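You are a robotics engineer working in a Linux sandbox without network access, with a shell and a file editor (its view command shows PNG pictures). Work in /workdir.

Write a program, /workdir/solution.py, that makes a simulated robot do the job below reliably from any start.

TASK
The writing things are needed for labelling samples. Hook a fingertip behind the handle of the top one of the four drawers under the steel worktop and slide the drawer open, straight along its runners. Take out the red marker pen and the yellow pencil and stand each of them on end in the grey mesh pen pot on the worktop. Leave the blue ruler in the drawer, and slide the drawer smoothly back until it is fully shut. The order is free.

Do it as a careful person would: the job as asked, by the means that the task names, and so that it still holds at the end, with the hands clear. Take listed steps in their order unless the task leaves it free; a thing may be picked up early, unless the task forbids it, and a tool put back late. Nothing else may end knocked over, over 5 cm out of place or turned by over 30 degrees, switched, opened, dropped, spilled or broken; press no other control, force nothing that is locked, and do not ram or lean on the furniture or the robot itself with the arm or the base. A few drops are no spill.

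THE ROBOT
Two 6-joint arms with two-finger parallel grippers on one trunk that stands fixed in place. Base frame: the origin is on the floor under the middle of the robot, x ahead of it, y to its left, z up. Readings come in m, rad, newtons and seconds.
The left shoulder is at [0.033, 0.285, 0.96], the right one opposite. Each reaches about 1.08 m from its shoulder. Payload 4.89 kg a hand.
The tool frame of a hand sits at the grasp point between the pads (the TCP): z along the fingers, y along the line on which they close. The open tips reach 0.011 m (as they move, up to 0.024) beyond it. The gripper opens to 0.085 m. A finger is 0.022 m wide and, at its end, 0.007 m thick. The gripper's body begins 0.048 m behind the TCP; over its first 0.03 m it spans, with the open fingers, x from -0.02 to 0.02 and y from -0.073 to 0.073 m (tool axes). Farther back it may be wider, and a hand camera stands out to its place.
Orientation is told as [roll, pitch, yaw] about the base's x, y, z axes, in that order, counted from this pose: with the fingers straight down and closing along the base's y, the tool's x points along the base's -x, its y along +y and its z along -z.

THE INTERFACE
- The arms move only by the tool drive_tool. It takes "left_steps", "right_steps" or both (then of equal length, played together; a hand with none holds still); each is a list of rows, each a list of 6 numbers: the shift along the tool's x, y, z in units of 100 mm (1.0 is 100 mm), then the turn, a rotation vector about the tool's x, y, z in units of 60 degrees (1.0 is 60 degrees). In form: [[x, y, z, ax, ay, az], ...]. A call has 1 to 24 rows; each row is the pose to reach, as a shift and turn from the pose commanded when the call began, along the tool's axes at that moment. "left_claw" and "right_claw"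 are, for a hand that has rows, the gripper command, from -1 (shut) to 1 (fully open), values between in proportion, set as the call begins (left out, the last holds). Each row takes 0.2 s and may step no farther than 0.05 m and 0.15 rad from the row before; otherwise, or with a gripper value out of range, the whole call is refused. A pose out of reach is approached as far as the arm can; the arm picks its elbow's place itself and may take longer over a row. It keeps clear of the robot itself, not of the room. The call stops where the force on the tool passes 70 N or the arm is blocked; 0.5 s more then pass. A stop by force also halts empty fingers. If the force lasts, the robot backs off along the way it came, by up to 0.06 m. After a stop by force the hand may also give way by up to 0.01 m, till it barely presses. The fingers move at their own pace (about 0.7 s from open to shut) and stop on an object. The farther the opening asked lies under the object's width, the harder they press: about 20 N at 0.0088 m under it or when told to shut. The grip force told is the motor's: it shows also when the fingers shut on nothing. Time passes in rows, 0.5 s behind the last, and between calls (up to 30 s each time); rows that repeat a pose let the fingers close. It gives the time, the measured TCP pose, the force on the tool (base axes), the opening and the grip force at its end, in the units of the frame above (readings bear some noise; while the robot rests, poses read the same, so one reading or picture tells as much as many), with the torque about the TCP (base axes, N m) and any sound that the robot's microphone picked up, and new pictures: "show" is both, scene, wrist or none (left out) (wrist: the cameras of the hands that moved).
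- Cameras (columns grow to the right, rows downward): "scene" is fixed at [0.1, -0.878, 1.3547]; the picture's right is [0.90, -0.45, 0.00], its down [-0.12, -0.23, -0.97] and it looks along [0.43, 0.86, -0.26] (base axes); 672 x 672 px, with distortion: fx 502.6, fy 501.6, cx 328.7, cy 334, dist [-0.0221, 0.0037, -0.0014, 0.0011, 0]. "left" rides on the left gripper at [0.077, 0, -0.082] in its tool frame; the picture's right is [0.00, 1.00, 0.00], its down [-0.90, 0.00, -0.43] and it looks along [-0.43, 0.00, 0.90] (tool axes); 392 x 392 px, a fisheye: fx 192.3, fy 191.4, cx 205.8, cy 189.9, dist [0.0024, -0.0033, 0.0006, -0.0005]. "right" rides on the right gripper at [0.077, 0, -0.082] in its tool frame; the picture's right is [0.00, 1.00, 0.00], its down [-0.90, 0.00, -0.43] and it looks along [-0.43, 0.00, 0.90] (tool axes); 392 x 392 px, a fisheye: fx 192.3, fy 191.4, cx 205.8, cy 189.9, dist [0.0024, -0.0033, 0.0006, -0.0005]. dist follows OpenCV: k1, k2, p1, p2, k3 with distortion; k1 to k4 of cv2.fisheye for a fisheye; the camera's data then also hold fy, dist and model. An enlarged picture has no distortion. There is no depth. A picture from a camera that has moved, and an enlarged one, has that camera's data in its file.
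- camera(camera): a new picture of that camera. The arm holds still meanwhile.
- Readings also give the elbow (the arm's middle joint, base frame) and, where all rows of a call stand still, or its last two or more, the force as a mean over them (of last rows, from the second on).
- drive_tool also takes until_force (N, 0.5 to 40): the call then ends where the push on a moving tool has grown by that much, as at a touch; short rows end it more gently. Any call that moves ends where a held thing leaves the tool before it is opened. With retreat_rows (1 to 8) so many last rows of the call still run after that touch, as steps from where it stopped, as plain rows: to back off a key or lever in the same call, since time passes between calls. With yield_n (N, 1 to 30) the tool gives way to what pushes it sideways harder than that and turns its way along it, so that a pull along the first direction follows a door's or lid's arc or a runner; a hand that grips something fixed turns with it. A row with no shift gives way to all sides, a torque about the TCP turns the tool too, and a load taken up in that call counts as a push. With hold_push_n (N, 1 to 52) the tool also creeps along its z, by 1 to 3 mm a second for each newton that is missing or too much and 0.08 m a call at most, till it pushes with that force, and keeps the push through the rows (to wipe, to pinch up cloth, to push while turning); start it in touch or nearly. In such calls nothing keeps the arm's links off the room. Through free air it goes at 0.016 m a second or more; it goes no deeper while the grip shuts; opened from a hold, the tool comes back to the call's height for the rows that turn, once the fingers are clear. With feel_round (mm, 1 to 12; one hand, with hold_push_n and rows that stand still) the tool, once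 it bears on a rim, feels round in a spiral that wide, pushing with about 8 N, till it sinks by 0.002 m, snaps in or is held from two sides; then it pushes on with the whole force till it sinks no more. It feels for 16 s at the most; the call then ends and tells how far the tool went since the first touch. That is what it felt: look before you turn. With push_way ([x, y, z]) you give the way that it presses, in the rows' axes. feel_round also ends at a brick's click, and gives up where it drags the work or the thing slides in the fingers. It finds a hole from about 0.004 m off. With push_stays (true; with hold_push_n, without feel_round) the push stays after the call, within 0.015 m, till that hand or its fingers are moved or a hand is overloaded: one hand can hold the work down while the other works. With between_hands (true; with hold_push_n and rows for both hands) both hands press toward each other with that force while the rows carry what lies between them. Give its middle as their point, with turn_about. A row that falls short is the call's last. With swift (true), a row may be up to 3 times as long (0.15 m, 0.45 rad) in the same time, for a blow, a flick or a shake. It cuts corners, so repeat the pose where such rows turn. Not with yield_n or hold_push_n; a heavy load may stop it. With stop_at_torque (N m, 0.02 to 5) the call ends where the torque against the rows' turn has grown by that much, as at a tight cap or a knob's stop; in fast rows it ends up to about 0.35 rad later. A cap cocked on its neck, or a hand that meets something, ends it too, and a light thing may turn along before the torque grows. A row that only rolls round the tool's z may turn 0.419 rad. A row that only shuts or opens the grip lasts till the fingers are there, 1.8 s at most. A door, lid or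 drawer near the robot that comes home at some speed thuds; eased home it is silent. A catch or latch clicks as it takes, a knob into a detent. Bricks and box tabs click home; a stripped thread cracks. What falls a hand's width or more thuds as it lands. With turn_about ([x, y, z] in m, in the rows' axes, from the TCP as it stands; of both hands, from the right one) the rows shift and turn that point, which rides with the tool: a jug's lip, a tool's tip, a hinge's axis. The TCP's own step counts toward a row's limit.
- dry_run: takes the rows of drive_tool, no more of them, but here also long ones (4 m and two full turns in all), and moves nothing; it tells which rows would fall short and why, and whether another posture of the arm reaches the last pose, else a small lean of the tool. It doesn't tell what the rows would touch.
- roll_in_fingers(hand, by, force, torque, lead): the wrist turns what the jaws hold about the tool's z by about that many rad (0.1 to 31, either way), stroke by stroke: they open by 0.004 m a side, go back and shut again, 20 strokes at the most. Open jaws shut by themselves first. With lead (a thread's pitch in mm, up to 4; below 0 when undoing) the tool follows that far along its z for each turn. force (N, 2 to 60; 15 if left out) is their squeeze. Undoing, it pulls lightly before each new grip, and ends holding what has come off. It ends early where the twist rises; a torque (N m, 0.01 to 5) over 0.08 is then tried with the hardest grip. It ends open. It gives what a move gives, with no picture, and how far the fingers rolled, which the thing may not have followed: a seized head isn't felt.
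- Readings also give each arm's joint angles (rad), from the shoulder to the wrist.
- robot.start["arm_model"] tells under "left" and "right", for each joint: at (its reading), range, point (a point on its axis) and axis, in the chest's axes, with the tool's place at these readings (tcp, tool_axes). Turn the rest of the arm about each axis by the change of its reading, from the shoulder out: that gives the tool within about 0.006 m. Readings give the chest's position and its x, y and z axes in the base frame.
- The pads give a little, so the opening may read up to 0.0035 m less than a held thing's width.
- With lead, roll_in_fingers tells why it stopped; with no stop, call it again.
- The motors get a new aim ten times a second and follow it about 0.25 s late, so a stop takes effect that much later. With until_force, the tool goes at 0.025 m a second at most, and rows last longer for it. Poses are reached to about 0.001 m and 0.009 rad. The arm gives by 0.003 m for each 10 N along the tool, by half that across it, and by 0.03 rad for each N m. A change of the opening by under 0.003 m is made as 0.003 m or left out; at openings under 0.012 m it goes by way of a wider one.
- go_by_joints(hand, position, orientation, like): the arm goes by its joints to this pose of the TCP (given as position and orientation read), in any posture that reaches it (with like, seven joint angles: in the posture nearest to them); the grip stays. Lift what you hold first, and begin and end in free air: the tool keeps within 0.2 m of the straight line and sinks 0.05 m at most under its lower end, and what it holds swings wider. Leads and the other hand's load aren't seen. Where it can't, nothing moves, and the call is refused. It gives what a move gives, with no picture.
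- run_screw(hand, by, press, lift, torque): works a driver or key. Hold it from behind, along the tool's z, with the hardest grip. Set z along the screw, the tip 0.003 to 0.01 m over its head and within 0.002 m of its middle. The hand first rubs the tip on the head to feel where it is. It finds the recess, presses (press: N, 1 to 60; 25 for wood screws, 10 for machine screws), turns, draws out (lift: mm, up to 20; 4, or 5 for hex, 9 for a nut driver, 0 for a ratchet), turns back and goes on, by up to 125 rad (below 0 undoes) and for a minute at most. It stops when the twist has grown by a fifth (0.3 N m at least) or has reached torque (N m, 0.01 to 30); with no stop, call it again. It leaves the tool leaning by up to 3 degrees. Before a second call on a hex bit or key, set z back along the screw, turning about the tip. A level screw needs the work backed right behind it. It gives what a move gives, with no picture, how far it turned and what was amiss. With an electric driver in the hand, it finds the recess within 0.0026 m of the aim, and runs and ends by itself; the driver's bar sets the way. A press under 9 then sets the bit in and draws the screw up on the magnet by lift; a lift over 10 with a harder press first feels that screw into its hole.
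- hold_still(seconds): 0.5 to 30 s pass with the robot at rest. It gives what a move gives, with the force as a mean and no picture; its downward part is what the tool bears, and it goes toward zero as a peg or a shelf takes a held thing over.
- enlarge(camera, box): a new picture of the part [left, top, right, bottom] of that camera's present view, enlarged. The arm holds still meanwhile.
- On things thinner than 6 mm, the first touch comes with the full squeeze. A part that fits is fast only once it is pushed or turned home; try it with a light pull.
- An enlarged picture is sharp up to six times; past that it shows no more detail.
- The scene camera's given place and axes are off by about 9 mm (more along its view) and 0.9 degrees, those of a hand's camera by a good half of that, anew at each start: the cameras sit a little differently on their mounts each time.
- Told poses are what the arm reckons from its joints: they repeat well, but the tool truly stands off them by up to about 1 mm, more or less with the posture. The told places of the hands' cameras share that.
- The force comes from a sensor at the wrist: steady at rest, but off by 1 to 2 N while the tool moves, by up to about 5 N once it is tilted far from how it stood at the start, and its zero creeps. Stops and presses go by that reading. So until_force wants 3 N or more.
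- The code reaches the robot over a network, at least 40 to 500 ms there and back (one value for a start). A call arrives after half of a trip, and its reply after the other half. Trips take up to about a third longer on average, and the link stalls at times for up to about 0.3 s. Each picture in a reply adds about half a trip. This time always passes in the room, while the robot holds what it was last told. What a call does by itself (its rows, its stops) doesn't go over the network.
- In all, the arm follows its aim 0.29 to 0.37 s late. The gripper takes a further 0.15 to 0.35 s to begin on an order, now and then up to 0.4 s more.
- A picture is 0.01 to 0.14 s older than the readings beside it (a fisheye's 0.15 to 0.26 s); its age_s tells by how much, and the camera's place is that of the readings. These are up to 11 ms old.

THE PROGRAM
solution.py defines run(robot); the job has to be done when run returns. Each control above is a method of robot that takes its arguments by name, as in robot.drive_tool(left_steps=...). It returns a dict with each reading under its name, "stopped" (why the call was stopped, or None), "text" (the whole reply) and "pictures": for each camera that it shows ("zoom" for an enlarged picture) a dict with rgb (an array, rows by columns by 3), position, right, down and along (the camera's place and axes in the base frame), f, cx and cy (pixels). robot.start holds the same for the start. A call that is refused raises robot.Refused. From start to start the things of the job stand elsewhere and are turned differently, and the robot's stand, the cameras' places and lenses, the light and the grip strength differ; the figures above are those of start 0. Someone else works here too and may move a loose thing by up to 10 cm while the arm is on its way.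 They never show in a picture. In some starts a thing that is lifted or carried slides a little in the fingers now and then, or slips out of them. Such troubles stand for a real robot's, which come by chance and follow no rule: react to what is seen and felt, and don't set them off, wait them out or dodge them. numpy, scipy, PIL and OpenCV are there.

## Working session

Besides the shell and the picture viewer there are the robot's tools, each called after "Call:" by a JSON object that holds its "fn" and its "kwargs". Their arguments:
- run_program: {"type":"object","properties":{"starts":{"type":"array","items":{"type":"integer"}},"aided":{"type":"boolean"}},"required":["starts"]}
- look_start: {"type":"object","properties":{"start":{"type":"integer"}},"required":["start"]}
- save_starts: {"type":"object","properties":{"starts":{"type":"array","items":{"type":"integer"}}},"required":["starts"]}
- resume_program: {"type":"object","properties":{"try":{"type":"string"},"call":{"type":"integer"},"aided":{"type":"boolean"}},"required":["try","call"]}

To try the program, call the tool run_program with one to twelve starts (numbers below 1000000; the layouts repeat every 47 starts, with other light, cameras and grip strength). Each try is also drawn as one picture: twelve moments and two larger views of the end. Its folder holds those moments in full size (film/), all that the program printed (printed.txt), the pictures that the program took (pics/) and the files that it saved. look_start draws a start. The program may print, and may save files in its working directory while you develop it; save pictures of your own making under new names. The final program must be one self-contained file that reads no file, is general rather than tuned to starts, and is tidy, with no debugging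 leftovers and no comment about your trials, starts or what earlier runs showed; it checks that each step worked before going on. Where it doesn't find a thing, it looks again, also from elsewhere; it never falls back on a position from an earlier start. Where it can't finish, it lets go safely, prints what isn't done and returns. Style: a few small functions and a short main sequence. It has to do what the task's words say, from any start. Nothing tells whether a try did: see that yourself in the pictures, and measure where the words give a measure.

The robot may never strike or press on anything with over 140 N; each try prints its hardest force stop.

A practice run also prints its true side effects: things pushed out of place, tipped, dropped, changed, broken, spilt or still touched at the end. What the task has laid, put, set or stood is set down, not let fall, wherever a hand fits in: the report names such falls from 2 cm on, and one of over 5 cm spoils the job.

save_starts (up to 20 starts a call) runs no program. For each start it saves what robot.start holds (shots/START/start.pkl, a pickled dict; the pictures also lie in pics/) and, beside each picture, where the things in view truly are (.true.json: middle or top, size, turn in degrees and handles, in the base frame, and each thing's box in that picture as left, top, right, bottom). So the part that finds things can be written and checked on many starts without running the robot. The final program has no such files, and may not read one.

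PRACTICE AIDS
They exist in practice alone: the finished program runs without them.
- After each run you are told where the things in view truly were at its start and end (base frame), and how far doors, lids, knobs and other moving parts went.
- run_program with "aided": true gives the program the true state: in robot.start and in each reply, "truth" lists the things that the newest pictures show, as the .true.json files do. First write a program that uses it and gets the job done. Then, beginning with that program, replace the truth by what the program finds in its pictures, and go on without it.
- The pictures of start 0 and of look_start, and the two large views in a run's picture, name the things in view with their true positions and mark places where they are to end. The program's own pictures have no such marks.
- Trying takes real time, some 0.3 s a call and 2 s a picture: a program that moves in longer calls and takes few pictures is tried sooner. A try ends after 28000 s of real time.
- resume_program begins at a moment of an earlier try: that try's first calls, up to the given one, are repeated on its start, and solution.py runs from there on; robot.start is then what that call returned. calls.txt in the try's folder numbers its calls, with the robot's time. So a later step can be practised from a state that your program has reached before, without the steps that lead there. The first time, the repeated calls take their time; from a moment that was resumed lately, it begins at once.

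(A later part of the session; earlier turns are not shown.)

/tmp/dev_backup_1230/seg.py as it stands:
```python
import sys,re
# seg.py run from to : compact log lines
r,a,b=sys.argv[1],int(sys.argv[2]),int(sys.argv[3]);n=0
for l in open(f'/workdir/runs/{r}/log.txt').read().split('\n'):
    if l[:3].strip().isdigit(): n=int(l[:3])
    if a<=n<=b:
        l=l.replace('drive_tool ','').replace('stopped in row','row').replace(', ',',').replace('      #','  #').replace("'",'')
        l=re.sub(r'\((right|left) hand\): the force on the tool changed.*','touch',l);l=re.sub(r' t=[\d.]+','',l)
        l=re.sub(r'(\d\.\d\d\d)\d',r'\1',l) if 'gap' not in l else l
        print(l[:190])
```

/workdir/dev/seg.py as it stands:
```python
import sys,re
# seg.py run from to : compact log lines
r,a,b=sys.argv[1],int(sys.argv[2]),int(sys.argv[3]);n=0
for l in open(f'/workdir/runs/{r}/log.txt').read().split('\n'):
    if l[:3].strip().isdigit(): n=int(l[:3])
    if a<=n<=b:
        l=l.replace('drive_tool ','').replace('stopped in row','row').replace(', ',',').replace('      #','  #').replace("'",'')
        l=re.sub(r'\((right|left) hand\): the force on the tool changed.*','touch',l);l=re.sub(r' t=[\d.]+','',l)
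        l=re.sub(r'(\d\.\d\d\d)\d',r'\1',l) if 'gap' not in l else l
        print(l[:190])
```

Call:
{"fn": "run_program", "kwargs": {"starts": [99,105,106,107,108,109,110,111,112,114,115,123]}}

```text
start 99: the program ran to its end; ended at 214 s after 85 calls; force stops 0; side effects: none; picture: runs/018_start99/film.png
truly, at the start (base frame, m): top sink unit drawer middle [0.975, 0.164, 0.787], slid to 0.0 (shut 0.0, open 0.475); pen pot middle [0.791, -0.099, 0.959], turned 105.0 degrees
truly, at the end (base frame, m): top sink unit drawer middle [0.975, 0.164, 0.787], slid to -0.0 (shut 0.0, open 0.475); marker pen middle [0.803, -0.111, 0.98], turned 143.0 degrees; pen pot middle [0.791, -0.099, 0.959], turned 105.0 degrees; pencil middle [0.808, -0.103, 0.986], turned -35.0 degrees
truly, parts that move: top sink unit drawer slides from 0 (shut) to 475 (open) mm: 0 at the start, 0 to 443 on the way, -0 at the end; second sink unit drawer slides from 0 (shut) to 475 (open) mm: 0 at the start, 0 to 0 on the way, 0 at the end; third sink unit drawer slides from 0 (shut) to 475 (open) mm: 0 at the start, 0 to 0 on the way, 0 at the end

start 105: the program ran to its end; ended at 327 s after 114 calls; force stops 0; side effects: none; picture: runs/018_start105/film.png
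truly, at the start (base frame, m): top sink unit drawer middle [0.825, -0.086, 0.787], slid to 0.0 (shut 0.0, open 0.475); pen pot middle [0.931, -0.244, 0.959], turned 99.0 degrees
truly, at the end (base frame, m): top sink unit drawer middle [0.825, -0.086, 0.787], slid to -0.0 (shut 0.0, open 0.475); marker pen middle [0.947, -0.243, 0.98], turned 10.0 degrees; pen pot middle [0.931, -0.244, 0.959], turned 99.0 degrees; pencil middle [0.946, -0.253, 0.986], turned -7.0 degrees
truly, parts that move: top sink unit drawer slides from 0 (shut) to 475 (open) mm: 0 at the start, 0 to 346.5 on the way, -0 at the end; second sink unit drawer slides from 0 (shut) to 475 (open) mm: 0 at the start, 0 to 0 on the way, 0 at the end; third sink unit drawer slides from 0 (shut) to 475 (open) mm: 0 at the start, 0 to 0 on the way, 0 at the end

start 106: the program ran to its end; ended at 232 s after 89 calls; force stops 0; side effects: none; picture: runs/018_start106/film.png
truly, at the start (base frame, m): top sink unit drawer middle [1.025, 0.014, 0.787], slid to 0.0 (shut 0.0, open 0.475); pen pot middle [1.068, -0.151, 0.959], turned 166.0 degrees
truly, at the end (base frame, m): top sink unit drawer middle [1.025, 0.014, 0.787], slid to -0.0 (shut 0.0, open 0.475); marker pen middle [1.082, -0.145, 0.979], turned -168.0 degrees; pen pot middle [1.068, -0.151, 0.959], turned 166.0 degrees; pencil middle [1.064, -0.135, 0.986], turned 81.0 degrees
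truly, parts that move: top sink unit drawer slides from 0 (shut) to 475 (open) mm: 0 at the start, 0 to 464.7 on the way, -0 at the end; second sink unit drawer slides from 0 (shut) to 475 (open) mm: 0 at the start, 0 to 0 on the way, 0 at the end; third sink unit drawer slides from 0 (shut) to 475 (open) mm: 0 at the start, 0 to 0 on the way, 0 at the end

start 107: the program ran to its end; ended at 225 s after 89 calls; force stops 0; side effects: none; picture: runs/018_start107/film.png
truly, at the start (base frame, m): top sink unit drawer middle [0.925, 0.014, 0.787], slid to 0.0 (shut 0.0, open 0.475); pen pot middle [0.728, -0.194, 0.959], turned 162.0 degrees
truly, at the end (base frame, m): top sink unit drawer middle [0.925, 0.014, 0.787], slid to -0.0 (shut 0.0, open 0.475); marker pen middle [0.74, -0.207, 0.98], turned 136.0 degrees; pen pot middle [0.728, -0.194, 0.959], turned 163.0 degrees; pencil middle [0.743, -0.196, 0.985], turned 168.0 degrees
truly, parts that move: top sink unit drawer slides from 0 (shut) to 475 (open) mm: 0 at the start, 0 to 450.5 on the way, -0 at the end; second sink unit drawer slides from 0 (shut) to 475 (open) mm: 0 at the start, 0 to 0 on the way, 0 at the end; third sink unit drawer slides from 0 (shut) to 475 (open) mm: 0 at the start, 0 to 0 on the way, 0 at the end

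start 108: the program ran to its end; ended at 294 s after 113 calls; force stops 0; side effects: none; picture: runs/018_start108/film.png
truly, at the start (base frame, m): top sink unit drawer middle [0.975, 0.164, 0.787], slid to 0.0 (shut 0.0, open 0.475); pen pot middle [0.946, -0.076, 0.959], turned -53.0 degrees
truly, at the end (base frame, m): top sink unit drawer middle [0.975, 0.164, 0.787], slid to -0.0 (shut 0.0, open 0.475); marker pen middle [0.961, -0.083, 0.98], turned -27.0 degrees; pen pot middle [0.946, -0.076, 0.959], turned -53.0 degrees; pencil middle [0.955, -0.064, 0.985], turned -138.0 degrees
truly, parts that move: top sink unit drawer slides from 0 (shut) to 475 (open) mm: 0 at the start, 0 to 442.1 on the way, -0 at the end; second sink unit drawer slides from 0 (shut) to 475 (open) mm: 0 at the start, 0 to 0 on the way, 0 at the end; third sink unit drawer slides from 0 (shut) to 475 (open) mm: 0 at the start, 0 to 0 on the way, 0 at the end

start 109: the program ran to its end; ended at 207 s after 87 calls; force stops 0; side effects: none; picture: runs/018_start109/film.png
truly, at the start (base frame, m): top sink unit drawer middle [0.947, -0.149, 0.787], slid to 0.0 (shut 0.0, open 0.475); pen pot middle [0.666, -0.327, 0.959], turned -69.0 degrees
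truly, at the end (base frame, m): top sink unit drawer middle [0.947, -0.149, 0.787], slid to -0.0 (shut 0.0, open 0.475); marker pen middle [0.671, -0.341, 0.98], turned -56.0 degrees; pen pot middle [0.667, -0.327, 0.959], turned -68.0 degrees; pencil middle [0.683, -0.335, 0.986], turned -52.0 degrees; tap spout middle [0.635, -0.779, 1.182], turned to 0.0 degrees (shut 0.0, open 60.0)
truly, parts that move: top sink unit drawer slides from 0 (shut) to 475 (open) mm: 0 at the start, 0 to 444.5 on the way, -0 at the end; tap spout turns from 0 (shut) to 60 (open) degrees: 0 at the start, 0 to 0 on the way, 0 at the end; second sink unit drawer slides from 0 (shut) to 475 (open) mm: 0 at the start, 0 to 0 on the way, 0 at the end; third sink unit drawer slides from 0 (shut) to 475 (open) mm: 0 at the start, 0 to 0 on the way, 0 at the end

start 110: the program ran to its end; ended at 214 s after 84 calls; force stops 0; side effects: none; picture: runs/018_start110/film.png
truly, at the start (base frame, m): top sink unit drawer middle [1.088, -0.078, 0.787], slid to 0.0 (shut 0.0, open 0.475); pen pot middle [0.955, -0.305, 0.959], turned 98.0 degrees
truly, at the end (base frame, m): top sink unit drawer middle [1.088, -0.078, 0.787], slid to -0.0 (shut 0.0, open 0.475); marker pen middle [0.969, -0.308, 0.979], turned 2.0 degrees; pen pot middle [0.955, -0.305, 0.959], turned 98.0 degrees; pencil middle [0.968, -0.293, 0.987], turned 16.0 degrees; tap spout middle [0.776, -0.709, 1.182], turned to 0.0 degrees (shut 0.0, open 60.0)
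truly, parts that move: top sink unit drawer slides from 0 (shut) to 475 (open) mm: 0 at the start, 0 to 465.6 on the way, -0 at the end; tap spout turns from 0 (shut) to 60 (open) degrees: 0 at the start, 0 to 0 on the way, 0 at the end; second sink unit drawer slides from 0 (shut) to 475 (open) mm: 0 at the start, 0 to 0 on the way, 0 at the end; third sink unit drawer slides from 0 (shut) to 475 (open) mm: 0 at the start, 0 to 0 on the way, 0 at the end

start 111: the program ran to its end; ended at 193 s after 81 calls; force stops 0; side effects: none; picture: runs/018_start111/film.png
truly, at the start (base frame, m): top sink unit drawer middle [1.125, 0.114, 0.787], slid to 0.0 (shut 0.0, open 0.475); pen pot middle [1.009, -0.209, 0.959], turned -128.0 degrees
truly, at the end (base frame, m): top sink unit drawer middle [1.125, 0.114, 0.787], slid to -0.0 (shut 0.0, open 0.475); marker pen middle [1.022, -0.204, 0.979], turned -162.0 degrees; pen pot middle [1.01, -0.209, 0.959], turned -128.0 degrees; pencil middle [1.02, -0.193, 0.987], turned 27.0 degrees
truly, parts that move: top sink unit drawer slides from 0 (shut) to 475 (open) mm: 0 at the start, 0 to 465.9 on the way, -0 at the end; second sink unit drawer slides from 0 (shut) to 475 (open) mm: 0 at the start, 0 to 0 on the way, 0 at the end; third sink unit drawer slides from 0 (shut) to 475 (open) mm: 0 at the start, 0 to 0 on the way, 0 at the end

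start 112: the program ran to its end; ended at 224 s after 92 calls; force stops 0; side effects: none; picture: runs/018_start112/film.png
truly, at the start (base frame, m): top sink unit drawer middle [0.925, 0.114, 0.787], slid to 0.0 (shut 0.0, open 0.475); pen pot middle [0.73, -0.262, 0.959], turned 26.0 degrees
truly, at the end (base frame, m): top sink unit drawer middle [0.925, 0.114, 0.787], slid to -0.0 (shut 0.0, open 0.475); marker pen middle [0.745, -0.255, 0.979], turned -161.0 degrees; pen pot middle [0.73, -0.262, 0.959], turned 26.0 degrees; pencil middle [0.744, -0.27, 0.985], turned 168.0 degrees
truly, parts that move: top sink unit drawer slides from 0 (shut) to 475 (open) mm: 0 at the start, 0 to 454.1 on the way, -0 at the end; second sink unit drawer slides from 0 (shut) to 475 (open) mm: 0 at the start, 0 to 0 on the way, 0 at the end; third sink unit drawer slides from 0 (shut) to 475 (open) mm: 0 at the start, 0 to 0 on the way, 0 at the end

start 114: the program ran to its end; ended at 258 s after 96 calls; force stops 0; side effects: none; picture: runs/018_start114/film.png
truly, at the start (base frame, m): top sink unit drawer middle [0.975, 0.164, 0.787], slid to 0.0 (shut 0.0, open 0.475); pen pot middle [0.903, -0.164, 0.959], turned 81.0 degrees
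truly, at the end (base frame, m): top sink unit drawer middle [0.975, 0.164, 0.787], slid to -0.0 (shut 0.0, open 0.475); marker pen middle [0.916, -0.176, 0.98], turned 146.0 degrees; pen pot middle [0.903, -0.164, 0.959], turned 81.0 degrees; pencil middle [0.921, -0.164, 0.986], turned -23.0 degrees
truly, parts that move: top sink unit drawer slides from 0 (shut) to 475 (open) mm: 0 at the start, 0 to 439.8 on the way, -0 at the end; second sink unit drawer slides from 0 (shut) to 475 (open) mm: 0 at the start, 0 to 0 on the way, 0 at the end; third sink unit drawer slides from 0 (shut) to 475 (open) mm: 0 at the start, 0 to 0 on the way, 0 at the end; tap spout turns from 0 (shut) to 60 (open) degrees: 0 at the start, 0 to 0 on the way, 0 at the end

start 115: the program ran to its end; ended at 278 s after 111 calls; force stops 0; side effects: none; picture: runs/018_start115/film.png
truly, at the start (base frame, m): top sink unit drawer middle [0.925, 0.114, 0.787], slid to 0.0 (shut 0.0, open 0.475); pen pot middle [1.004, -0.131, 0.959], turned -105.0 degrees
truly, at the end (base frame, m): top sink unit drawer middle [0.925, 0.114, 0.787], slid to -0.0 (shut 0.0, open 0.475); marker pen middle [1.017, -0.123, 0.979], turned -163.0 degrees; pen pot middle [1.004, -0.131, 0.959], turned -105.0 degrees; pencil middle [1.022, -0.136, 0.986], turned -159.0 degrees
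truly, parts that move: top sink unit drawer slides from 0 (shut) to 475 (open) mm: 0 at the start, 0 to 454 on the way, -0 at the end; second sink unit drawer slides from 0 (shut) to 475 (open) mm: 0 at the start, 0 to 0 on the way, 0 at the end; third sink unit drawer slides from 0 (shut) to 475 (open) mm: 0 at the start, 0 to 0 on the way, 0 at the end; tap spout turns from 0 (shut) to 60 (open) degrees: 0 at the start, 0 to 0 on the way, 0 at the end

start 123: the program ran to its end; ended at 278 s after 114 calls; force stops 0; side effects: none; picture: runs/018_start123/film.png
truly, at the start (base frame, m): top sink unit drawer middle [0.975, -0.036, 0.787], slid to 0.0 (shut 0.0, open 0.475); pen pot middle [0.897, -0.24, 0.959], turned -13.0 degrees
truly, at the end (base frame, m): top sink unit drawer middle [0.975, -0.036, 0.787], slid to -0.0 (shut 0.0, open 0.475); marker pen middle [0.912, -0.232, 0.98], turned -158.0 degrees; pen pot middle [0.897, -0.24, 0.959], turned -13.0 degrees; pencil middle [0.915, -0.245, 0.986], turned -159.0 degrees
truly, parts that move: top sink unit drawer slides from 0 (shut) to 475 (open) mm: 0 at the start, 0 to 440.2 on the way, -0 at the end; second sink unit drawer slides from 0 (shut) to 475 (open) mm: 0 at the start, 0 to 0 on the way, 0 at the end; third sink unit drawer slides from 0 (shut) to 475 (open) mm: 0 at the start, 0 to 0 on the way, 0 at the end
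```

```bash
cd /workdir; python3 dev/summ.py '018_*'; cat runs/018_*/printed.txt | sort | uniq -c | head -20
```

```text
018_start99 n=85 t=214.4 takeM standM takeP standP | cabinet=0.84 pot=0.75 pen=0.84 hand=0.95 inpot=0.75 | 
018_start105 n=114 t=327.1 nudgeM takeM standM nudgeP takeP standP | cabinet=0.84 pot=0.88 pen=0.84 hand=0.77 inpot=0.84 | 
018_start106 n=89 t=231.4 takeM standM nudgeP takeP standP | cabinet=0.84 pot=0.83 pen=0.84 hand=0.93 inpot=0.72 | 
018_start107 n=89 t=224.9 takeM standM takeP standP | cabinet=0.76 pot=0.85 pen=0.86 hand=0.95 inpot=0.73 | 
018_start108 n=113 t=293.7 STOP@29 no-take_penM@30 takeM standM STOP@72 no-take_penP@73 takeP standP | cabinet=0.76 pot=0.86 pen=0.85 hand=0.84 inpot=0.83 | 
018_start109 n=87 t=206.9 takeM standM takeP no-mesh_in_view@65 standP | cabinet=0.77 pot=0.81 pen=0.82 hand=0.80 inpot=0.82 | 
018_start110 n=84 t=213.6 takeM standM takeP standP | cabinet=0.74 pot=0.83 pen=0.83 hand=0.78 inpot=0.83 | 
018_start111 n=81 t=193.2 takeM standM takeP standP | cabinet=0.77 pot=0.89 pen=0.84 hand=0.91 inpot=0.72 | 
018_start112 n=92 t=223.8 takeM standM takeP standP | cabinet=0.80 pot=0.79 pen=0.86 hand=0.93 inpot=0.74 | 
018_start114 n=96 t=258.4 takeM standM nudgeP takeP standP | cabinet=0.80 pot=0.82 pen=0.87 hand=0.92 inpot=0.72 | 
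018_start115 n=111 t=277.7 STOP@32 no-take_penM@33 takeM standM nudgeP takeP standP | cabinet=0.79 pot=0.85 pen=0.84 hand=0.94 inpot=0.71 | 
018_start123 n=114 t=278.1 takeM standM takeP standP layP takeP standP | cabinet=0.80 pot=0.87 pen=0.85 hand=0.94 inpot=0.72 | 
```

View /workdir/runs/018_start105/film.png

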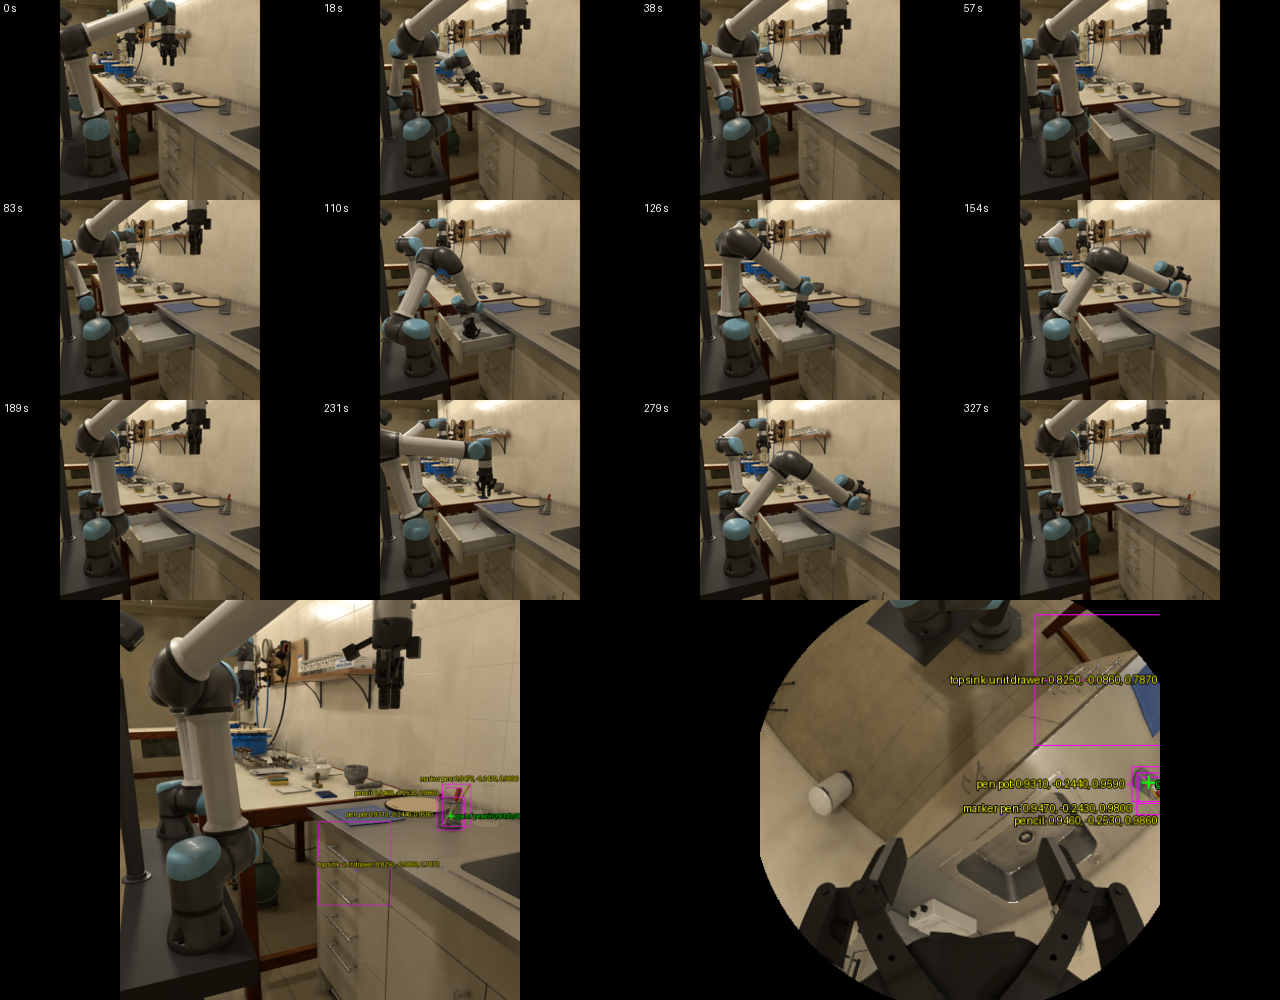

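```bash
cd /workdir; python3 dev/seg.py 018_start108 21 42 | cut -c1-260; echo; python3 dev/seg.py 018_start108 64 84 | cut -c1-260
```

```text
 21 travel<take_pen left n=13 p=[0.4624,0.3594,1.1004] F=[1.2,0.0,-0.3] gap=0.0363
 22 travel<take_pen left n=12 p=[0.4817,0.1286,0.8918] F=[-0.5,-1.1,-0.2] gap=0.0363
 24 camera take_pen
  # find_pen [red marker] -> [[0.478,0.132,0.776],[0.502,-0.000,0.776]] score 0.90
 25 take_pen left n=5 p=[0.4803,0.1206,0.8177] F=[0.2,-0.3,0.1] gap=0.0363
 26 feel<take_pen left n=15 p=[0.4808,0.1169,0.7912] F=[1.3,-0.6,-0.5] gap=0.0363 STOP row 15 touch
 27 take_pen left n=1 p=[0.4808,0.1169,0.7922] F=[1.2,-0.5,-0.6] gap=0.0363
 28 jaws<take_pen left n=5 p=[0.4808,0.1169,0.7927] F=[-0.1,-0.3,0.7] gap=0.0164
 29 take_pen left n=12 p=[0.4804,0.117,0.85] F=[0.1,-0.7,-1.1] gap=0.0000 STOP row 5 (left hand): the held thing left the tool; the commanded pose is now the 
 30 take_pen left n=8 p=[0.4802,0.1171,0.9944] F=[-0.2,-0.9,-0.9] gap=0.0000
  # take_pen [red marker] -> None
 31 travel<look_at<locate_pen left n=20 p=[0.526,0.1633,1.0818] F=[-0.8,-0.8,-1.2] gap=0.0853
 33 camera look_at<locate_pen
  # find_pen [red marker] -> [[0.477,0.131,0.776],[0.501,-0.001,0.776]] score 0.85
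  # plan [left,[[0.501,-0.001,0.776],[0.477,0.131,0.776]],8,0]
 34 travel<take_pen left n=16 p=[0.5004,0.0005,0.8909] F=[0.0,0.2,-1.4] gap=0.0357
 36 camera take_pen
  # find_pen [red marker] -> [[0.475,0.131,0.776],[0.499,-0.001,0.776]] score 0.89
 37 take_pen left n=4 p=[0.4972,0.0103,0.8171] F=[-1.0,-0.5,-0.4] gap=0.0357
 38 feel<take_pen left n=15 p=[0.497,0.0152,0.7912] F=[0.0,0.4,0.4] gap=0.0357 STOP row 15 touch
 39 take_pen left n=1 p=[0.4969,0.0151,0.7919] F=[-0.1,0.6,0.1] gap=0.0357
 40 jaws<take_pen left n=5 p=[0.4969,0.015,0.7922] F=[0.2,-0.3,0.2] gap=0.0201
 41 take_pen left n=12 p=[0.4983,0.015,0.9941] F=[0.0,0.3,-1.4] gap=0.0201
  # take_pen [red marker] -> [pen,[[-0.018,-0.000,0.013],[0.115,0.000,0.032]]]

 64 travel<take_pen right n=18 p=[0.5708,0.1593,0.98] F=[-0.5,0.5,0.7] gap=0.0239
 65 travel<take_pen right n=17 p=[0.6156,0.1566,0.8855] F=[-0.5,-0.6,1.2] gap=0.0239
 67 camera take_pen
  # find_pen [yellow pencil] -> [[0.628,0.155,0.771],[0.800,0.154,0.771]] score 0.95
 68 take_pen right n=4 p=[0.6437,0.155,0.8174] F=[-0.7,-0.3,1.6] gap=0.0239
 69 feel<take_pen right n=15 p=[0.6548,0.1555,0.7937] F=[-0.9,-0.7,1.3] gap=0.0239 STOP row 15 touch
 70 take_pen right n=1 p=[0.6545,0.1555,0.7947] F=[-1.1,-0.3,0.4] gap=0.0239
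 71 jaws<take_pen right n=5 p=[0.6546,0.1544,0.7947] F=[-1.0,-0.4,0.3] gap=0.0077
 72 take_pen right n=17 p=[0.6025,0.1545,0.8227] F=[0.2,-0.9,0.7] gap=0.0000 STOP row 6 (right hand): the held thing left the tool; the commanded pose is now the
 73 take_pen right n=18 p=[0.5518,0.1539,1.0015] F=[-0.4,-0.9,0.1] gap=0.0000
  # take_pen [yellow pencil] -> None
 74 travel<look_at<locate_pen right n=18 p=[0.5383,0.1587,1.0432] F=[-0.4,-0.4,0.7] gap=0.0849
 75 travel<look_at<locate_pen right n=17 p=[0.5263,0.1627,1.0808] F=[-1.0,0.3,-0.3] gap=0.0849
 77 camera look_at<locate_pen
  # find_pen [yellow pencil] -> [[0.620,0.155,0.771],[0.792,0.156,0.771]] score 0.90
  # plan [right,[[0.620,0.155,0.771],[0.792,0.156,0.771]],25,0]
 78 travel<take_pen right n=18 p=[0.5657,0.1595,0.9801] F=[-0.8,0.7,0.8] gap=0.0245
 79 travel<take_pen right n=17 p=[0.6034,0.1555,0.8852] F=[-0.7,0.2,1.0] gap=0.0245
 81 camera take_pen
  # find_pen [yellow pencil] -> [[0.615,0.154,0.771],[0.787,0.154,0.771]] score 0.96
 82 take_pen right n=4 p=[0.6299,0.1548,0.8171] F=[-1.3,-0.4,0.7] gap=0.0245
 83 feel<take_pen right n=15 p=[0.6412,0.155,0.794] F=[-0.3,0.1,1.2] gap=0.0245 STOP row 15 touch
 84 take_pen right n=1 p=[0.6407,0.1552,0.7947] F=[-1.0,-0.1,0.7] gap=0.0245
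```

```bash
cd /workdir; python3 dev/seg.py 018_start115 24 45 | cut -c1-260; echo; python3 dev/seg.py 018_start123 52 90 | cut -c1-230; echo;  python3 dev/seg.py 018_start109 58 72 | cut -c1-230
```

```text
 24 camera look_at<locate_pen
  # find_pen [red marker] -> [[0.445,-0.026,0.776],[0.321,-0.080,0.776]] score 0.86
  # plan [right,[[0.445,-0.026,0.776],[0.321,-0.080,0.776]],8,0]
 25 travel<take_pen right n=10 p=[0.4435,-0.0265,0.8911] F=[-0.3,0.3,0.1] gap=0.0360
 27 camera take_pen
  # find_pen [red marker] -> [[0.444,-0.027,0.776],[0.32,-0.079,0.776]] score 0.90
 28 take_pen right n=4 p=[0.4326,-0.0316,0.8174] F=[-0.2,0.2,0.4] gap=0.0360
 29 feel<take_pen right n=15 p=[0.4304,-0.0332,0.7919] F=[0.5,0.5,0.8] gap=0.0360 STOP row 15 touch
 30 take_pen right n=1 p=[0.4305,-0.0332,0.7926] F=[0.0,0.6,0.4] gap=0.0360
 31 jaws<take_pen right n=5 p=[0.4305,-0.0332,0.7929] F=[-0.1,0.6,1.4] gap=0.0168
 32 take_pen right n=12 p=[0.4301,-0.0342,0.9522] F=[0.0,0.4,-0.3] gap=0.0000 STOP row 10 (right hand): the held thing left the tool; the commanded pose is now th
 33 take_pen right n=3 p=[0.4302,-0.0331,0.9952] F=[-0.1,0.6,-0.1] gap=0.0000
  # take_pen [red marker] -> None
 34 travel<look_at<locate_pen right n=8 p=[0.4699,0.1094,1.0809] F=[-0.3,-0.4,-0.3] gap=0.0847
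 36 camera look_at<locate_pen
  # find_pen [red marker] -> [[0.494,0.006,0.776],[0.376,-0.059,0.776]] score 0.86
  # plan [right,[[0.494,0.006,0.776],[0.376,-0.059,0.776]],8,0]
 37 travel<take_pen right n=10 p=[0.4929,0.0058,0.8916] F=[0.1,0.1,0.6] gap=0.0360
 39 camera take_pen
  # find_pen [red marker] -> [[0.492,0.005,0.776],[0.374,-0.060,0.776]] score 0.90
 40 take_pen right n=5 p=[0.4813,-0.001,0.8164] F=[-0.2,0.6,0.1] gap=0.0360
 41 feel<take_pen right n=15 p=[0.4789,-0.0014,0.7917] F=[-0.3,0.2,0.9] gap=0.0360 STOP row 15 touch
 42 take_pen right n=1 p=[0.4789,-0.0014,0.7926] F=[0.1,0.2,0.3] gap=0.0360
 43 jaws<take_pen right n=5 p=[0.4789,-0.0013,0.7929] F=[-0.3,0.4,1.1] gap=0.0164
 44 take_pen right n=12 p=[0.4787,-0.0016,0.9948] F=[-0.5,0.1,-0.5] gap=0.0164
  # take_pen [red marker] -> [pen,[[-0.017,-0.000,0.014],[0.116,-0.000,0.033]]]

 52 travel<take_pen left n=17 p=[0.4915,0.4421,1.2032] F=[0.4,0.4,-0.1] gap=0.0240
 53 travel<take_pen left n=16 p=[0.5425,0.2752,1.0797] F=[0.4,-0.2,0.0] gap=0.0240
 54 travel<take_pen left n=16 p=[0.6192,0.0229,0.8934] F=[0.1,0.2,0.1] gap=0.0240
 56 camera take_pen
  # find_pen [yellow pencil] -> [[0.740,0.075,0.771],[0.581,0.009,0.771]] score 0.95
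 57 take_pen left n=5 p=[0.6151,0.0234,0.8174] F=[0.6,-0.3,0.4] gap=0.0240
 58 feel<take_pen left n=15 p=[0.6153,0.0237,0.7913] F=[0.5,0.0,0.5] gap=0.0240 STOP row 15 touch
 59 take_pen left n=1 p=[0.6149,0.0235,0.7923] F=[-0.2,0.0,-0.2] gap=0.0240
 60 jaws<take_pen left n=5 p=[0.6151,0.0237,0.7929] F=[0.3,-0.5,1.9] gap=0.0063
 61 take_pen left n=13 p=[0.5767,0.0245,0.9994] F=[0.1,-0.6,-0.3] gap=0.0063
  # take_pen [yellow pencil] -> [pen,[[-0.036,0.000,0.021],[0.135,-0.0,0.021]]]
 63 camera stand_pen
  # pen_in_hand [yellow pencil] -> [[-0.035,0.000,0.021],[0.136,0.000,0.021]] score 0.94
  # stand_pen [yellow pencil] -> None
 65 camera lay_pen
  # pen_in_hand [yellow pencil] -> [[-0.035,0.000,0.021],[0.136,0.000,0.021]] score 0.94
 66 travel<lay_pen left n=6 p=[0.4972,-0.0286,0.9162] F=[0.8,-0.1,-0.1] gap=0.0063
 67 lay_pen left n=5 p=[0.4973,-0.0289,0.8174] F=[0.3,-0.4,0.2] gap=0.0063
 68 feel<lay_pen left n=6 p=[0.4965,-0.0289,0.7929] F=[0.6,-0.2,2.4] gap=0.0063
 69 jaws<let_go<lay_pen left n=5 p=[0.4962,-0.0291,0.7925] F=[0.6,-0.1,0.5] gap=0.0240
 70 let_go<lay_pen left n=5 p=[0.4964,-0.0288,0.8921] F=[0.8,0.0,0.1] gap=0.0240
  # lay_pen [yellow pencil] -> None
 71 travel<take_turn<look_at<locate_pot left n=20 p=[0.4775,0.1883,1.0402] F=[-0.1,-0.8,0.1] gap=0.0240
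 72 travel<take_turn<look_at<locate_pot left n=19 p=[0.4587,0.4045,1.1908] F=[0.2,-0.3,-0.3] gap=0.0240
 73 travel<take_turn<look_at<locate_pot left n=19 p=[0.4402,0.6101,1.3284] F=[0.3,-0.5,0.0] gap=0.0240
 74 travel<look_at<locate_pot right n=18 p=[0.8195,-0.2377,1.1618] F=[-2.8,-1.2,-1.5] gap=0.0849
 76 camera look_at<locate_pot
  # find_pot [] -> [0.899,-0.239,0.91] score 0.92
 77 travel<look_at<locate_pen right n=13 p=[0.5295,-0.0301,1.08] F=[-0.1,-0.3,-0.2] gap=0.0849
 79 camera look_at<locate_pen
  # find_pen [yellow pencil] -> [[0.636,-0.033,0.771],[0.464,-0.029,0.771]] score 0.92
  # plan [right,[[0.636,-0.033,0.771],[0.464,-0.029,0.771]],0,0]
 80 travel<take_pen right n=8 p=[0.6011,-0.0317,0.8924] F=[0.5,0.0,-0.2] gap=0.0237
 82 camera take_pen
  # find_pen [yellow pencil] -> [[0.635,-0.031,0.771],[0.463,-0.029,0.771]] score 0.96
 83 take_pen right n=5 p=[0.599,-0.0308,0.8171] F=[-0.2,-0.3,0.0] gap=0.0237
 84 feel<take_pen right n=15 p=[0.5994,-0.0317,0.7915] F=[0.0,-0.4,0.7] gap=0.0237 STOP row 15 touch
 85 take_pen right n=1 p=[0.5993,-0.0317,0.7924] F=[-0.2,0.1,-0.3] gap=0.0237
 86 jaws<take_pen right n=5 p=[0.5993,-0.0316,0.7927] F=[0.1,0.2,0.4] gap=0.0069
 87 take_pen right n=12 p=[0.5996,-0.0319,0.9993] F=[0.6,0.2,-0.4] gap=0.0069
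  # take_pen [yellow pencil] -> [pen,[[-0.036,0.000,0.021],[0.135,-0.000,0.021]]]
 89 camera stand_pen
  # pen_in_hand [yellow pencil] -> [[-0.036,0.000,0.021],[0.135,0.000,0.021]] score 0.96
 90 travel<stand_pen right n=12 p=[0.805,-0.1769,1.1768] F=[-2.0,-1.2,-1.4] gap=0.0069

 58 travel<stand_pen left n=10 p=[0.6743,-0.304,1.2083] F=[-0.1,-1.6,-1.3] gap=0.0066
 60 camera stand_pen
  # pen_in_hand [yellow pencil] -> [[-0.033,0.002,0.020],[0.138,0.002,0.028]] score 0.90
 61 stand_pen left n=1 p=[0.6751,-0.3059,1.2097] F=[-0.9,-1.3,-1.6] gap=0.0066
 62 feel<stand_pen left n=17 p=[0.6742,-0.3053,1.1267] F=[0.1,-1.5,-1.7] gap=0.0066
 63 feel<stand_pen left n=16 p=[0.6738,-0.3052,1.054] F=[0.1,-1.5,-0.8] gap=0.0066 STOP row 16 touch
 65 camera stand_pen
  # mesh_in_view [] -> False
 66 stand_pen left n=8 p=[0.6744,-0.306,1.2104] F=[-0.2,-0.9,-1.8] gap=0.0066
 67 travel<stand_pen left n=9 p=[0.6791,-0.2145,1.1769] F=[-0.2,-0.9,-0.5] gap=0.0066
 69 camera stand_pen
  # find_pot [] -> [0.667,-0.326,0.91] score 0.87
  # pen_in_hand [yellow pencil] -> [[-0.035,0.001,0.021],[0.136,0.001,0.021]] score 0.93
  # pen_in_pot [red marker] -> [[0.659,-0.317,0.913],[0.690,-0.363,1.036]] score 0.84
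  # free_spot [] -> [0.016,0.013,0.0]
 70 travel<stand_pen left n=10 p=[0.6747,-0.3037,1.2074] F=[-0.8,-1.6,-1.5] gap=0.0066
 72 camera stand_pen
  # pen_in_hand [yellow pencil] -> [[-0.03,0.001,0.018],[0.141,0.001,0.037]] score 0.87
```

Call:
{"fn": "run_program", "kwargs": {"starts": [188,189,190,191,192,194,195,196,197,198,207,210]}}

```text
start 188: the program ran to its end; ended at 203 s after 82 calls; force stops 0; side effects: none; picture: runs/019_start188/film.png
truly, at the start (base frame, m): top sink unit drawer middle [0.975, 0.164, 0.787], slid to 0.0 (shut 0.0, open 0.475); pen pot middle [1.041, -0.146, 0.959], turned -99.0 degrees
truly, at the end (base frame, m): top sink unit drawer middle [0.975, 0.164, 0.787], slid to -0.0 (shut 0.0, open 0.475); marker pen middle [1.055, -0.14, 0.979], turned -157.0 degrees; pen pot middle [1.041, -0.146, 0.959], turned -99.0 degrees; pencil middle [1.051, -0.13, 0.986], turned -157.0 degrees
truly, parts that move: top sink unit drawer slides from 0 (shut) to 475 (open) mm: 0 at the start, 0 to 443.7 on the way, -0 at the end; second sink unit drawer slides from 0 (shut) to 475 (open) mm: 0 at the start, 0 to 0 on the way, 0 at the end; third sink unit drawer slides from 0 (shut) to 475 (open) mm: 0 at the start, 0 to 0 on the way, 0 at the end; tap spout turns from 0 (shut) to 60 (open) degrees: 0 at the start, 0 to 0 on the way, 0 at the end

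start 189: the program ran to its end; ended at 215 s after 88 calls; force stops 0; side effects: none; picture: runs/019_start189/film.png
truly, at the start (base frame, m): top sink unit drawer middle [1.025, 0.114, 0.787], slid to 0.0 (shut 0.0, open 0.475); pen pot middle [0.88, -0.184, 0.959], turned 129.0 degrees
truly, at the end (base frame, m): top sink unit drawer middle [1.025, 0.114, 0.787], slid to -0.0 (shut 0.0, open 0.475); marker pen middle [0.889, -0.199, 0.98], turned -43.0 degrees; pen pot middle [0.88, -0.184, 0.959], turned 129.0 degrees; pencil middle [0.897, -0.187, 0.985], turned 143.0 degrees
truly, parts that move: top sink unit drawer slides from 0 (shut) to 475 (open) mm: 0 at the start, 0 to 460.5 on the way, -0 at the end; second sink unit drawer slides from 0 (shut) to 475 (open) mm: 0 at the start, 0 to 0 on the way, 0 at the end; third sink unit drawer slides from 0 (shut) to 475 (open) mm: 0 at the start, 0 to 0 on the way, 0 at the end

start 190: the program ran to its end; ended at 277 s after 113 calls; force stops 0; side effects: none; picture: runs/019_start190/film.png
truly, at the start (base frame, m): top sink unit drawer middle [0.876, -0.714, 0.787], slid to 0.0 (shut 0.0, open 0.475); pen pot middle [0.744, -0.756, 0.959], turned -132.0 degrees
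truly, at the end (base frame, m): top sink unit drawer middle [0.876, -0.714, 0.787], slid to -0.0 (shut 0.0, open 0.475); marker pen middle [0.76, -0.758, 0.979], turned 167.0 degrees; pen pot middle [0.744, -0.757, 0.959], turned -133.0 degrees; pencil middle [0.755, -0.77, 0.986], turned -26.0 degrees
truly, parts that move: top sink unit drawer slides from 0 (shut) to 475 (open) mm: 0 at the start, 0 to 463.2 on the way, -0 at the end; second sink unit drawer slides from 0 (shut) to 475 (open) mm: 0 at the start, 0 to 0 on the way, 0 at the end; third sink unit drawer slides from 0 (shut) to 475 (open) mm: 0 at the start, 0 to 0 on the way, 0 at the end

start 191: the program ran to its end; ended at 210 s after 78 calls; force stops 0; side effects: none; picture: runs/019_start191/film.png
truly, at the start (base frame, m): top sink unit drawer middle [1.125, 0.114, 0.787], slid to 0.0 (shut 0.0, open 0.475); pen pot middle [1.05, -0.163, 0.959], turned 86.0 degrees
truly, at the end (base frame, m): top sink unit drawer middle [1.125, 0.114, 0.787], slid to -0.0 (shut 0.0, open 0.475); marker pen middle [1.063, -0.157, 0.979], turned 19.0 degrees; pen pot middle [1.05, -0.163, 0.959], turned 86.0 degrees; pencil middle [1.069, -0.167, 0.987], turned 18.0 degrees
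truly, parts that move: top sink unit drawer slides from 0 (shut) to 475 (open) mm: 0 at the start, 0 to 463.4 on the way, -0 at the end; second sink unit drawer slides from 0 (shut) to 475 (open) mm: 0 at the start, 0 to 0 on the way, 0 at the end; third sink unit drawer slides from 0 (shut) to 475 (open) mm: 0 at the start, 0 to 0 on the way, 0 at the end

start 192: the program ran to its end; ended at 210 s after 79 calls; force stops 0; side effects: none; picture: runs/019_start192/film.png
truly, at the start (base frame, m): top sink unit drawer middle [1.018, -0.149, 0.787], slid to 0.0 (shut 0.0, open 0.475); pen pot middle [0.721, -0.259, 0.959], turned 75.0 degrees
truly, at the end (base frame, m): top sink unit drawer middle [1.018, -0.149, 0.787], slid to -0.0 (shut 0.0, open 0.475); marker pen middle [0.731, -0.271, 0.98], turned -46.0 degrees; pen pot middle [0.721, -0.259, 0.959], turned 75.0 degrees; pencil middle [0.742, -0.261, 0.988], turned -49.0 degrees; tap spout middle [0.706, -0.779, 1.182], turned to 0.0 degrees (shut 0.0, open 60.0)
truly, parts that move: top sink unit drawer slides from 0 (shut) to 475 (open) mm: 0 at the start, 0 to 460.4 on the way, -0 at the end; tap spout turns from 0 (shut) to 60 (open) degrees: 0 at the start, 0 to 0 on the way, 0 at the end; second sink unit drawer slides from 0 (shut) to 475 (open) mm: 0 at the start, 0 to 0 on the way, 0 at the end; third sink unit drawer slides from 0 (shut) to 475 (open) mm: 0 at the start, 0 to 0 on the way, 0 at the end

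start 194: the program ran to its end; ended at 301 s after 125 calls; force stops 0; side effects: none; picture: runs/019_start194/film.png
truly, at the start (base frame, m): top sink unit drawer middle [1.088, -0.149, 0.787], slid to 0.0 (shut 0.0, open 0.475); pen pot middle [0.796, -0.321, 0.959], turned 36.0 degrees
truly, at the end (base frame, m): top sink unit drawer middle [1.088, -0.149, 0.787], slid to -0.0 (shut 0.0, open 0.475); marker pen middle [0.812, -0.321, 0.98], turned 5.0 degrees; pen pot middle [0.796, -0.32, 0.959], turned 36.0 degrees; pencil middle [0.811, -0.307, 0.987], turned -180.0 degrees; tap spout middle [0.777, -0.779, 1.182], turned to 0.0 degrees (shut 0.0, open 60.0)
truly, parts that move: top sink unit drawer slides from 0 (shut) to 475 (open) mm: 0 at the start, 0 to 457.8 on the way, -0 at the end; tap spout turns from 0 (shut) to 60 (open) degrees: 0 at the start, 0 to 0 on the way, 0 at the end; second sink unit drawer slides from 0 (shut) to 475 (open) mm: 0 at the start, 0 to 0 on the way, 0 at the end; third sink unit drawer slides from 0 (shut) to 475 (open) mm: 0 at the start, 0 to 0 on the way, 0 at the end

start 195: the program ran to its end; ended at 212 s after 83 calls; force stops 0; side effects: none; picture: runs/019_start195/film.png
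truly, at the start (base frame, m): top sink unit drawer middle [0.975, 0.064, 0.787], slid to 0.0 (shut 0.0, open 0.475); pen pot middle [0.956, -0.228, 0.959], turned 130.0 degrees
truly, at the end (base frame, m): top sink unit drawer middle [0.975, 0.064, 0.787], slid to -0.0 (shut 0.0, open 0.475); marker pen middle [0.971, -0.224, 0.979], turned -165.0 degrees; pen pot middle [0.956, -0.228, 0.959], turned 130.0 degrees; pencil middle [0.974, -0.237, 0.987], turned -163.0 degrees
truly, parts that move: top sink unit drawer slides from 0 (shut) to 475 (open) mm: 0 at the start, 0 to 443.3 on the way, -0 at the end; second sink unit drawer slides from 0 (shut) to 475 (open) mm: 0 at the start, 0 to 0 on the way, 0 at the end; third sink unit drawer slides from 0 (shut) to 475 (open) mm: 0 at the start, 0 to 0 on the way, 0 at the end; tap spout turns from 0 (shut) to 60 (open) degrees: 0 at the start, 0 to 0 on the way, 0 at the end

start 196: the program ran to its end; ended at 214 s after 84 calls; force stops 0; side effects: none; picture: runs/019_start196/film.png
truly, at the start (base frame, m): top sink unit drawer middle [0.975, -0.036, 0.787], slid to 0.0 (shut 0.0, open 0.475); pen pot middle [0.994, -0.141, 0.959], turned -60.0 degrees
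truly, at the end (base frame, m): top sink unit drawer middle [0.975, -0.036, 0.787], slid to -0.0 (shut 0.0, open 0.475); marker pen middle [1.005, -0.131, 0.978], turned -156.0 degrees; pen pot middle [0.995, -0.141, 0.959], turned -60.0 degrees; pencil middle [1.011, -0.144, 0.985], turned -163.0 degrees
truly, parts that move: top sink unit drawer slides from 0 (shut) to 475 (open) mm: 0 at the start, 0 to 442.8 on the way, -0 at the end; second sink unit drawer slides from 0 (shut) to 475 (open) mm: 0 at the start, 0 to 0 on the way, 0 at the end; third sink unit drawer slides from 0 (shut) to 475 (open) mm: 0 at the start, 0 to 0 on the way, 0 at the end

start 197: the program ran to its end; ended at 195 s after 80 calls; force stops 0; side effects: none; picture: runs/019_start197/film.png
truly, at the start (base frame, m): top sink unit drawer middle [1.175, 0.114, 0.787], slid to 0.0 (shut 0.0, open 0.475); pen pot middle [0.965, -0.145, 0.959], turned 14.0 degrees
truly, at the end (base frame, m): top sink unit drawer middle [1.175, 0.114, 0.787], slid to -0.0 (shut 0.0, open 0.475); marker pen middle [0.981, -0.14, 0.98], turned -164.0 degrees; pen pot middle [0.965, -0.145, 0.959], turned 14.0 degrees; pencil middle [0.975, -0.132, 0.985], turned -153.0 degrees
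truly, parts that move: top sink unit drawer slides from 0 (shut) to 475 (open) mm: 0 at the start, 0 to 461.4 on the way, -0 at the end; second sink unit drawer slides from 0 (shut) to 475 (open) mm: 0 at the start, 0 to 0 on the way, 0 at the end; third sink unit drawer slides from 0 (shut) to 475 (open) mm: 0 at the start, 0 to 0 on the way, 0 at the end

start 198: the program ran to its end; ended at 249 s after 93 calls; force stops 0; side effects: none; picture: runs/019_start198/film.png
truly, at the start (base frame, m): top sink unit drawer middle [0.925, 0.114, 0.787], slid to 0.0 (shut 0.0, open 0.475); pen pot middle [0.944, -0.025, 0.959], turned -110.0 degrees
truly, at the end (base frame, m): top sink unit drawer middle [0.925, 0.114, 0.787], slid to -0.0 (shut 0.0, open 0.475); marker pen middle [0.952, -0.039, 0.98], turned -42.0 degrees; pen pot middle [0.944, -0.025, 0.959], turned -109.0 degrees; pencil middle [0.96, -0.028, 0.985], turned 148.0 degrees
truly, parts that move: top sink unit drawer slides from 0 (shut) to 475 (open) mm: 0 at the start, 0 to 453.7 on the way, -0 at the end; second sink unit drawer slides from 0 (shut) to 475 (open) mm: 0 at the start, 0 to 0 on the way, 0 at the end; third sink unit drawer slides from 0 (shut) to 475 (open) mm: 0 at the start, 0 to 0 on the way, 0 at the end

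start 207: the program ran to its end; ended at 305 s after 116 calls; force stops 0; side effects: none; picture: runs/019_start207/film.png
truly, at the start (base frame, m): top sink unit drawer middle [0.925, 0.114, 0.787], slid to 0.0 (shut 0.0, open 0.475); pen pot middle [0.786, -0.083, 0.959], turned -94.0 degrees
truly, at the end (base frame, m): top sink unit drawer middle [0.925, 0.114, 0.787], slid to -0.0 (shut 0.0, open 0.475); marker pen middle [0.799, -0.092, 0.979], turned 150.0 degrees; pen pot middle [0.786, -0.083, 0.959], turned -94.0 degrees; pencil middle [0.803, -0.083, 0.986], turned 154.0 degrees
truly, parts that move: top sink unit drawer slides from 0 (shut) to 475 (open) mm: 0 at the start, 0 to 450.3 on the way, -0 at the end; second sink unit drawer slides from 0 (shut) to 475 (open) mm: 0 at the start, 0 to 0 on the way, 0 at the end; third sink unit drawer slides from 0 (shut) to 475 (open) mm: 0 at the start, 0 to 0 on the way, 0 at the end

start 210: the program ran to its end; ended at 211 s after 83 calls; force stops 0; side effects: none; picture: runs/019_start210/film.png
truly, at the start (base frame, m): top sink unit drawer middle [0.975, 0.064, 0.787], slid to 0.0 (shut 0.0, open 0.475); pen pot middle [0.805, -0.159, 0.959], turned -170.0 degrees
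truly, at the end (base frame, m): top sink unit drawer middle [0.975, 0.064, 0.787], slid to -0.0 (shut 0.0, open 0.475); marker pen middle [0.817, -0.17, 0.98], turned 140.0 degrees; pen pot middle [0.805, -0.159, 0.959], turned -170.0 degrees; pencil middle [0.822, -0.161, 0.985], turned 147.0 degrees
truly, parts that move: top sink unit drawer slides from 0 (shut) to 475 (open) mm: 0 at the start, 0 to 440.2 on the way, -0 at the end; second sink unit drawer slides from 0 (shut) to 475 (open) mm: 0 at the start, 0 to 0 on the way, 0 at the end; third sink unit drawer slides from 0 (shut) to 475 (open) mm: 0 at the start, 0 to 0 on the way, 0 at the end
```

```bash
cd /workdir; python3 dev/summ.py '019_*'
```

```text
019_start188 n=82 t=202.8 takeM standM takeP standP | cabinet=0.81 pot=0.89 pen=0.88 hand=0.95 inpot=0.73 | 
019_start189 n=88 t=214.8 takeM standM takeP standP | cabinet=0.87 pot=0.80 pen=0.87 hand=0.81 inpot=0.83 | 
019_start190 n=113 t=276.6 takeM standM STOP@53 no-take_penP@54 no-take_penP@67 nudgeP takeP standP | cabinet=0.86 pot=0.85 pen=0.88 hand=0.90 inpot=0.79 | 
019_start191 n=78 t=209.8 takeM standM takeP standP | cabinet=0.85 pot=0.85 pen=0.87 hand=0.77 inpot=0.83 | 
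019_start192 n=79 t=210.3 takeM standM takeP standP | cabinet=0.82 pot=0.83 pen=0.85 hand=0.81 inpot=0.83 | 
019_start194 n=125 t=300.5 takeM standM takeP standP layP takeP standP | cabinet=0.87 pot=0.83 pen=0.89 hand=0.79 inpot=0.82 | 
019_start195 n=83 t=211.4 takeM standM takeP standP | cabinet=0.81 pot=0.84 pen=0.88 hand=0.94 inpot=0.77 | 
019_start196 n=84 t=214.4 takeM standM takeP standP | cabinet=0.85 pot=0.80 pen=0.85 hand=0.89 inpot=0.82 | 
019_start197 n=80 t=194.9 takeM standM takeP standP | cabinet=0.77 pot=0.87 pen=0.86 hand=0.93 inpot=0.73 | 
019_start198 n=93 t=249.0 takeM standM takeP standP | cabinet=0.78 pot=0.89 pen=0.87 hand=0.76 inpot=0.83 | 
019_start207 n=116 t=304.7 takeM standM STOP@64 no-take_penP@65 no-take_penP@77 takeP standP | cabinet=0.84 pot=0.80 pen=0.85 hand=0.93 inpot=0.73 | 
019_start210 n=83 t=210.8 takeM standM takeP standP | cabinet=0.83 pot=0.80 pen=0.84 hand=0.95 inpot=0.75 | 
```

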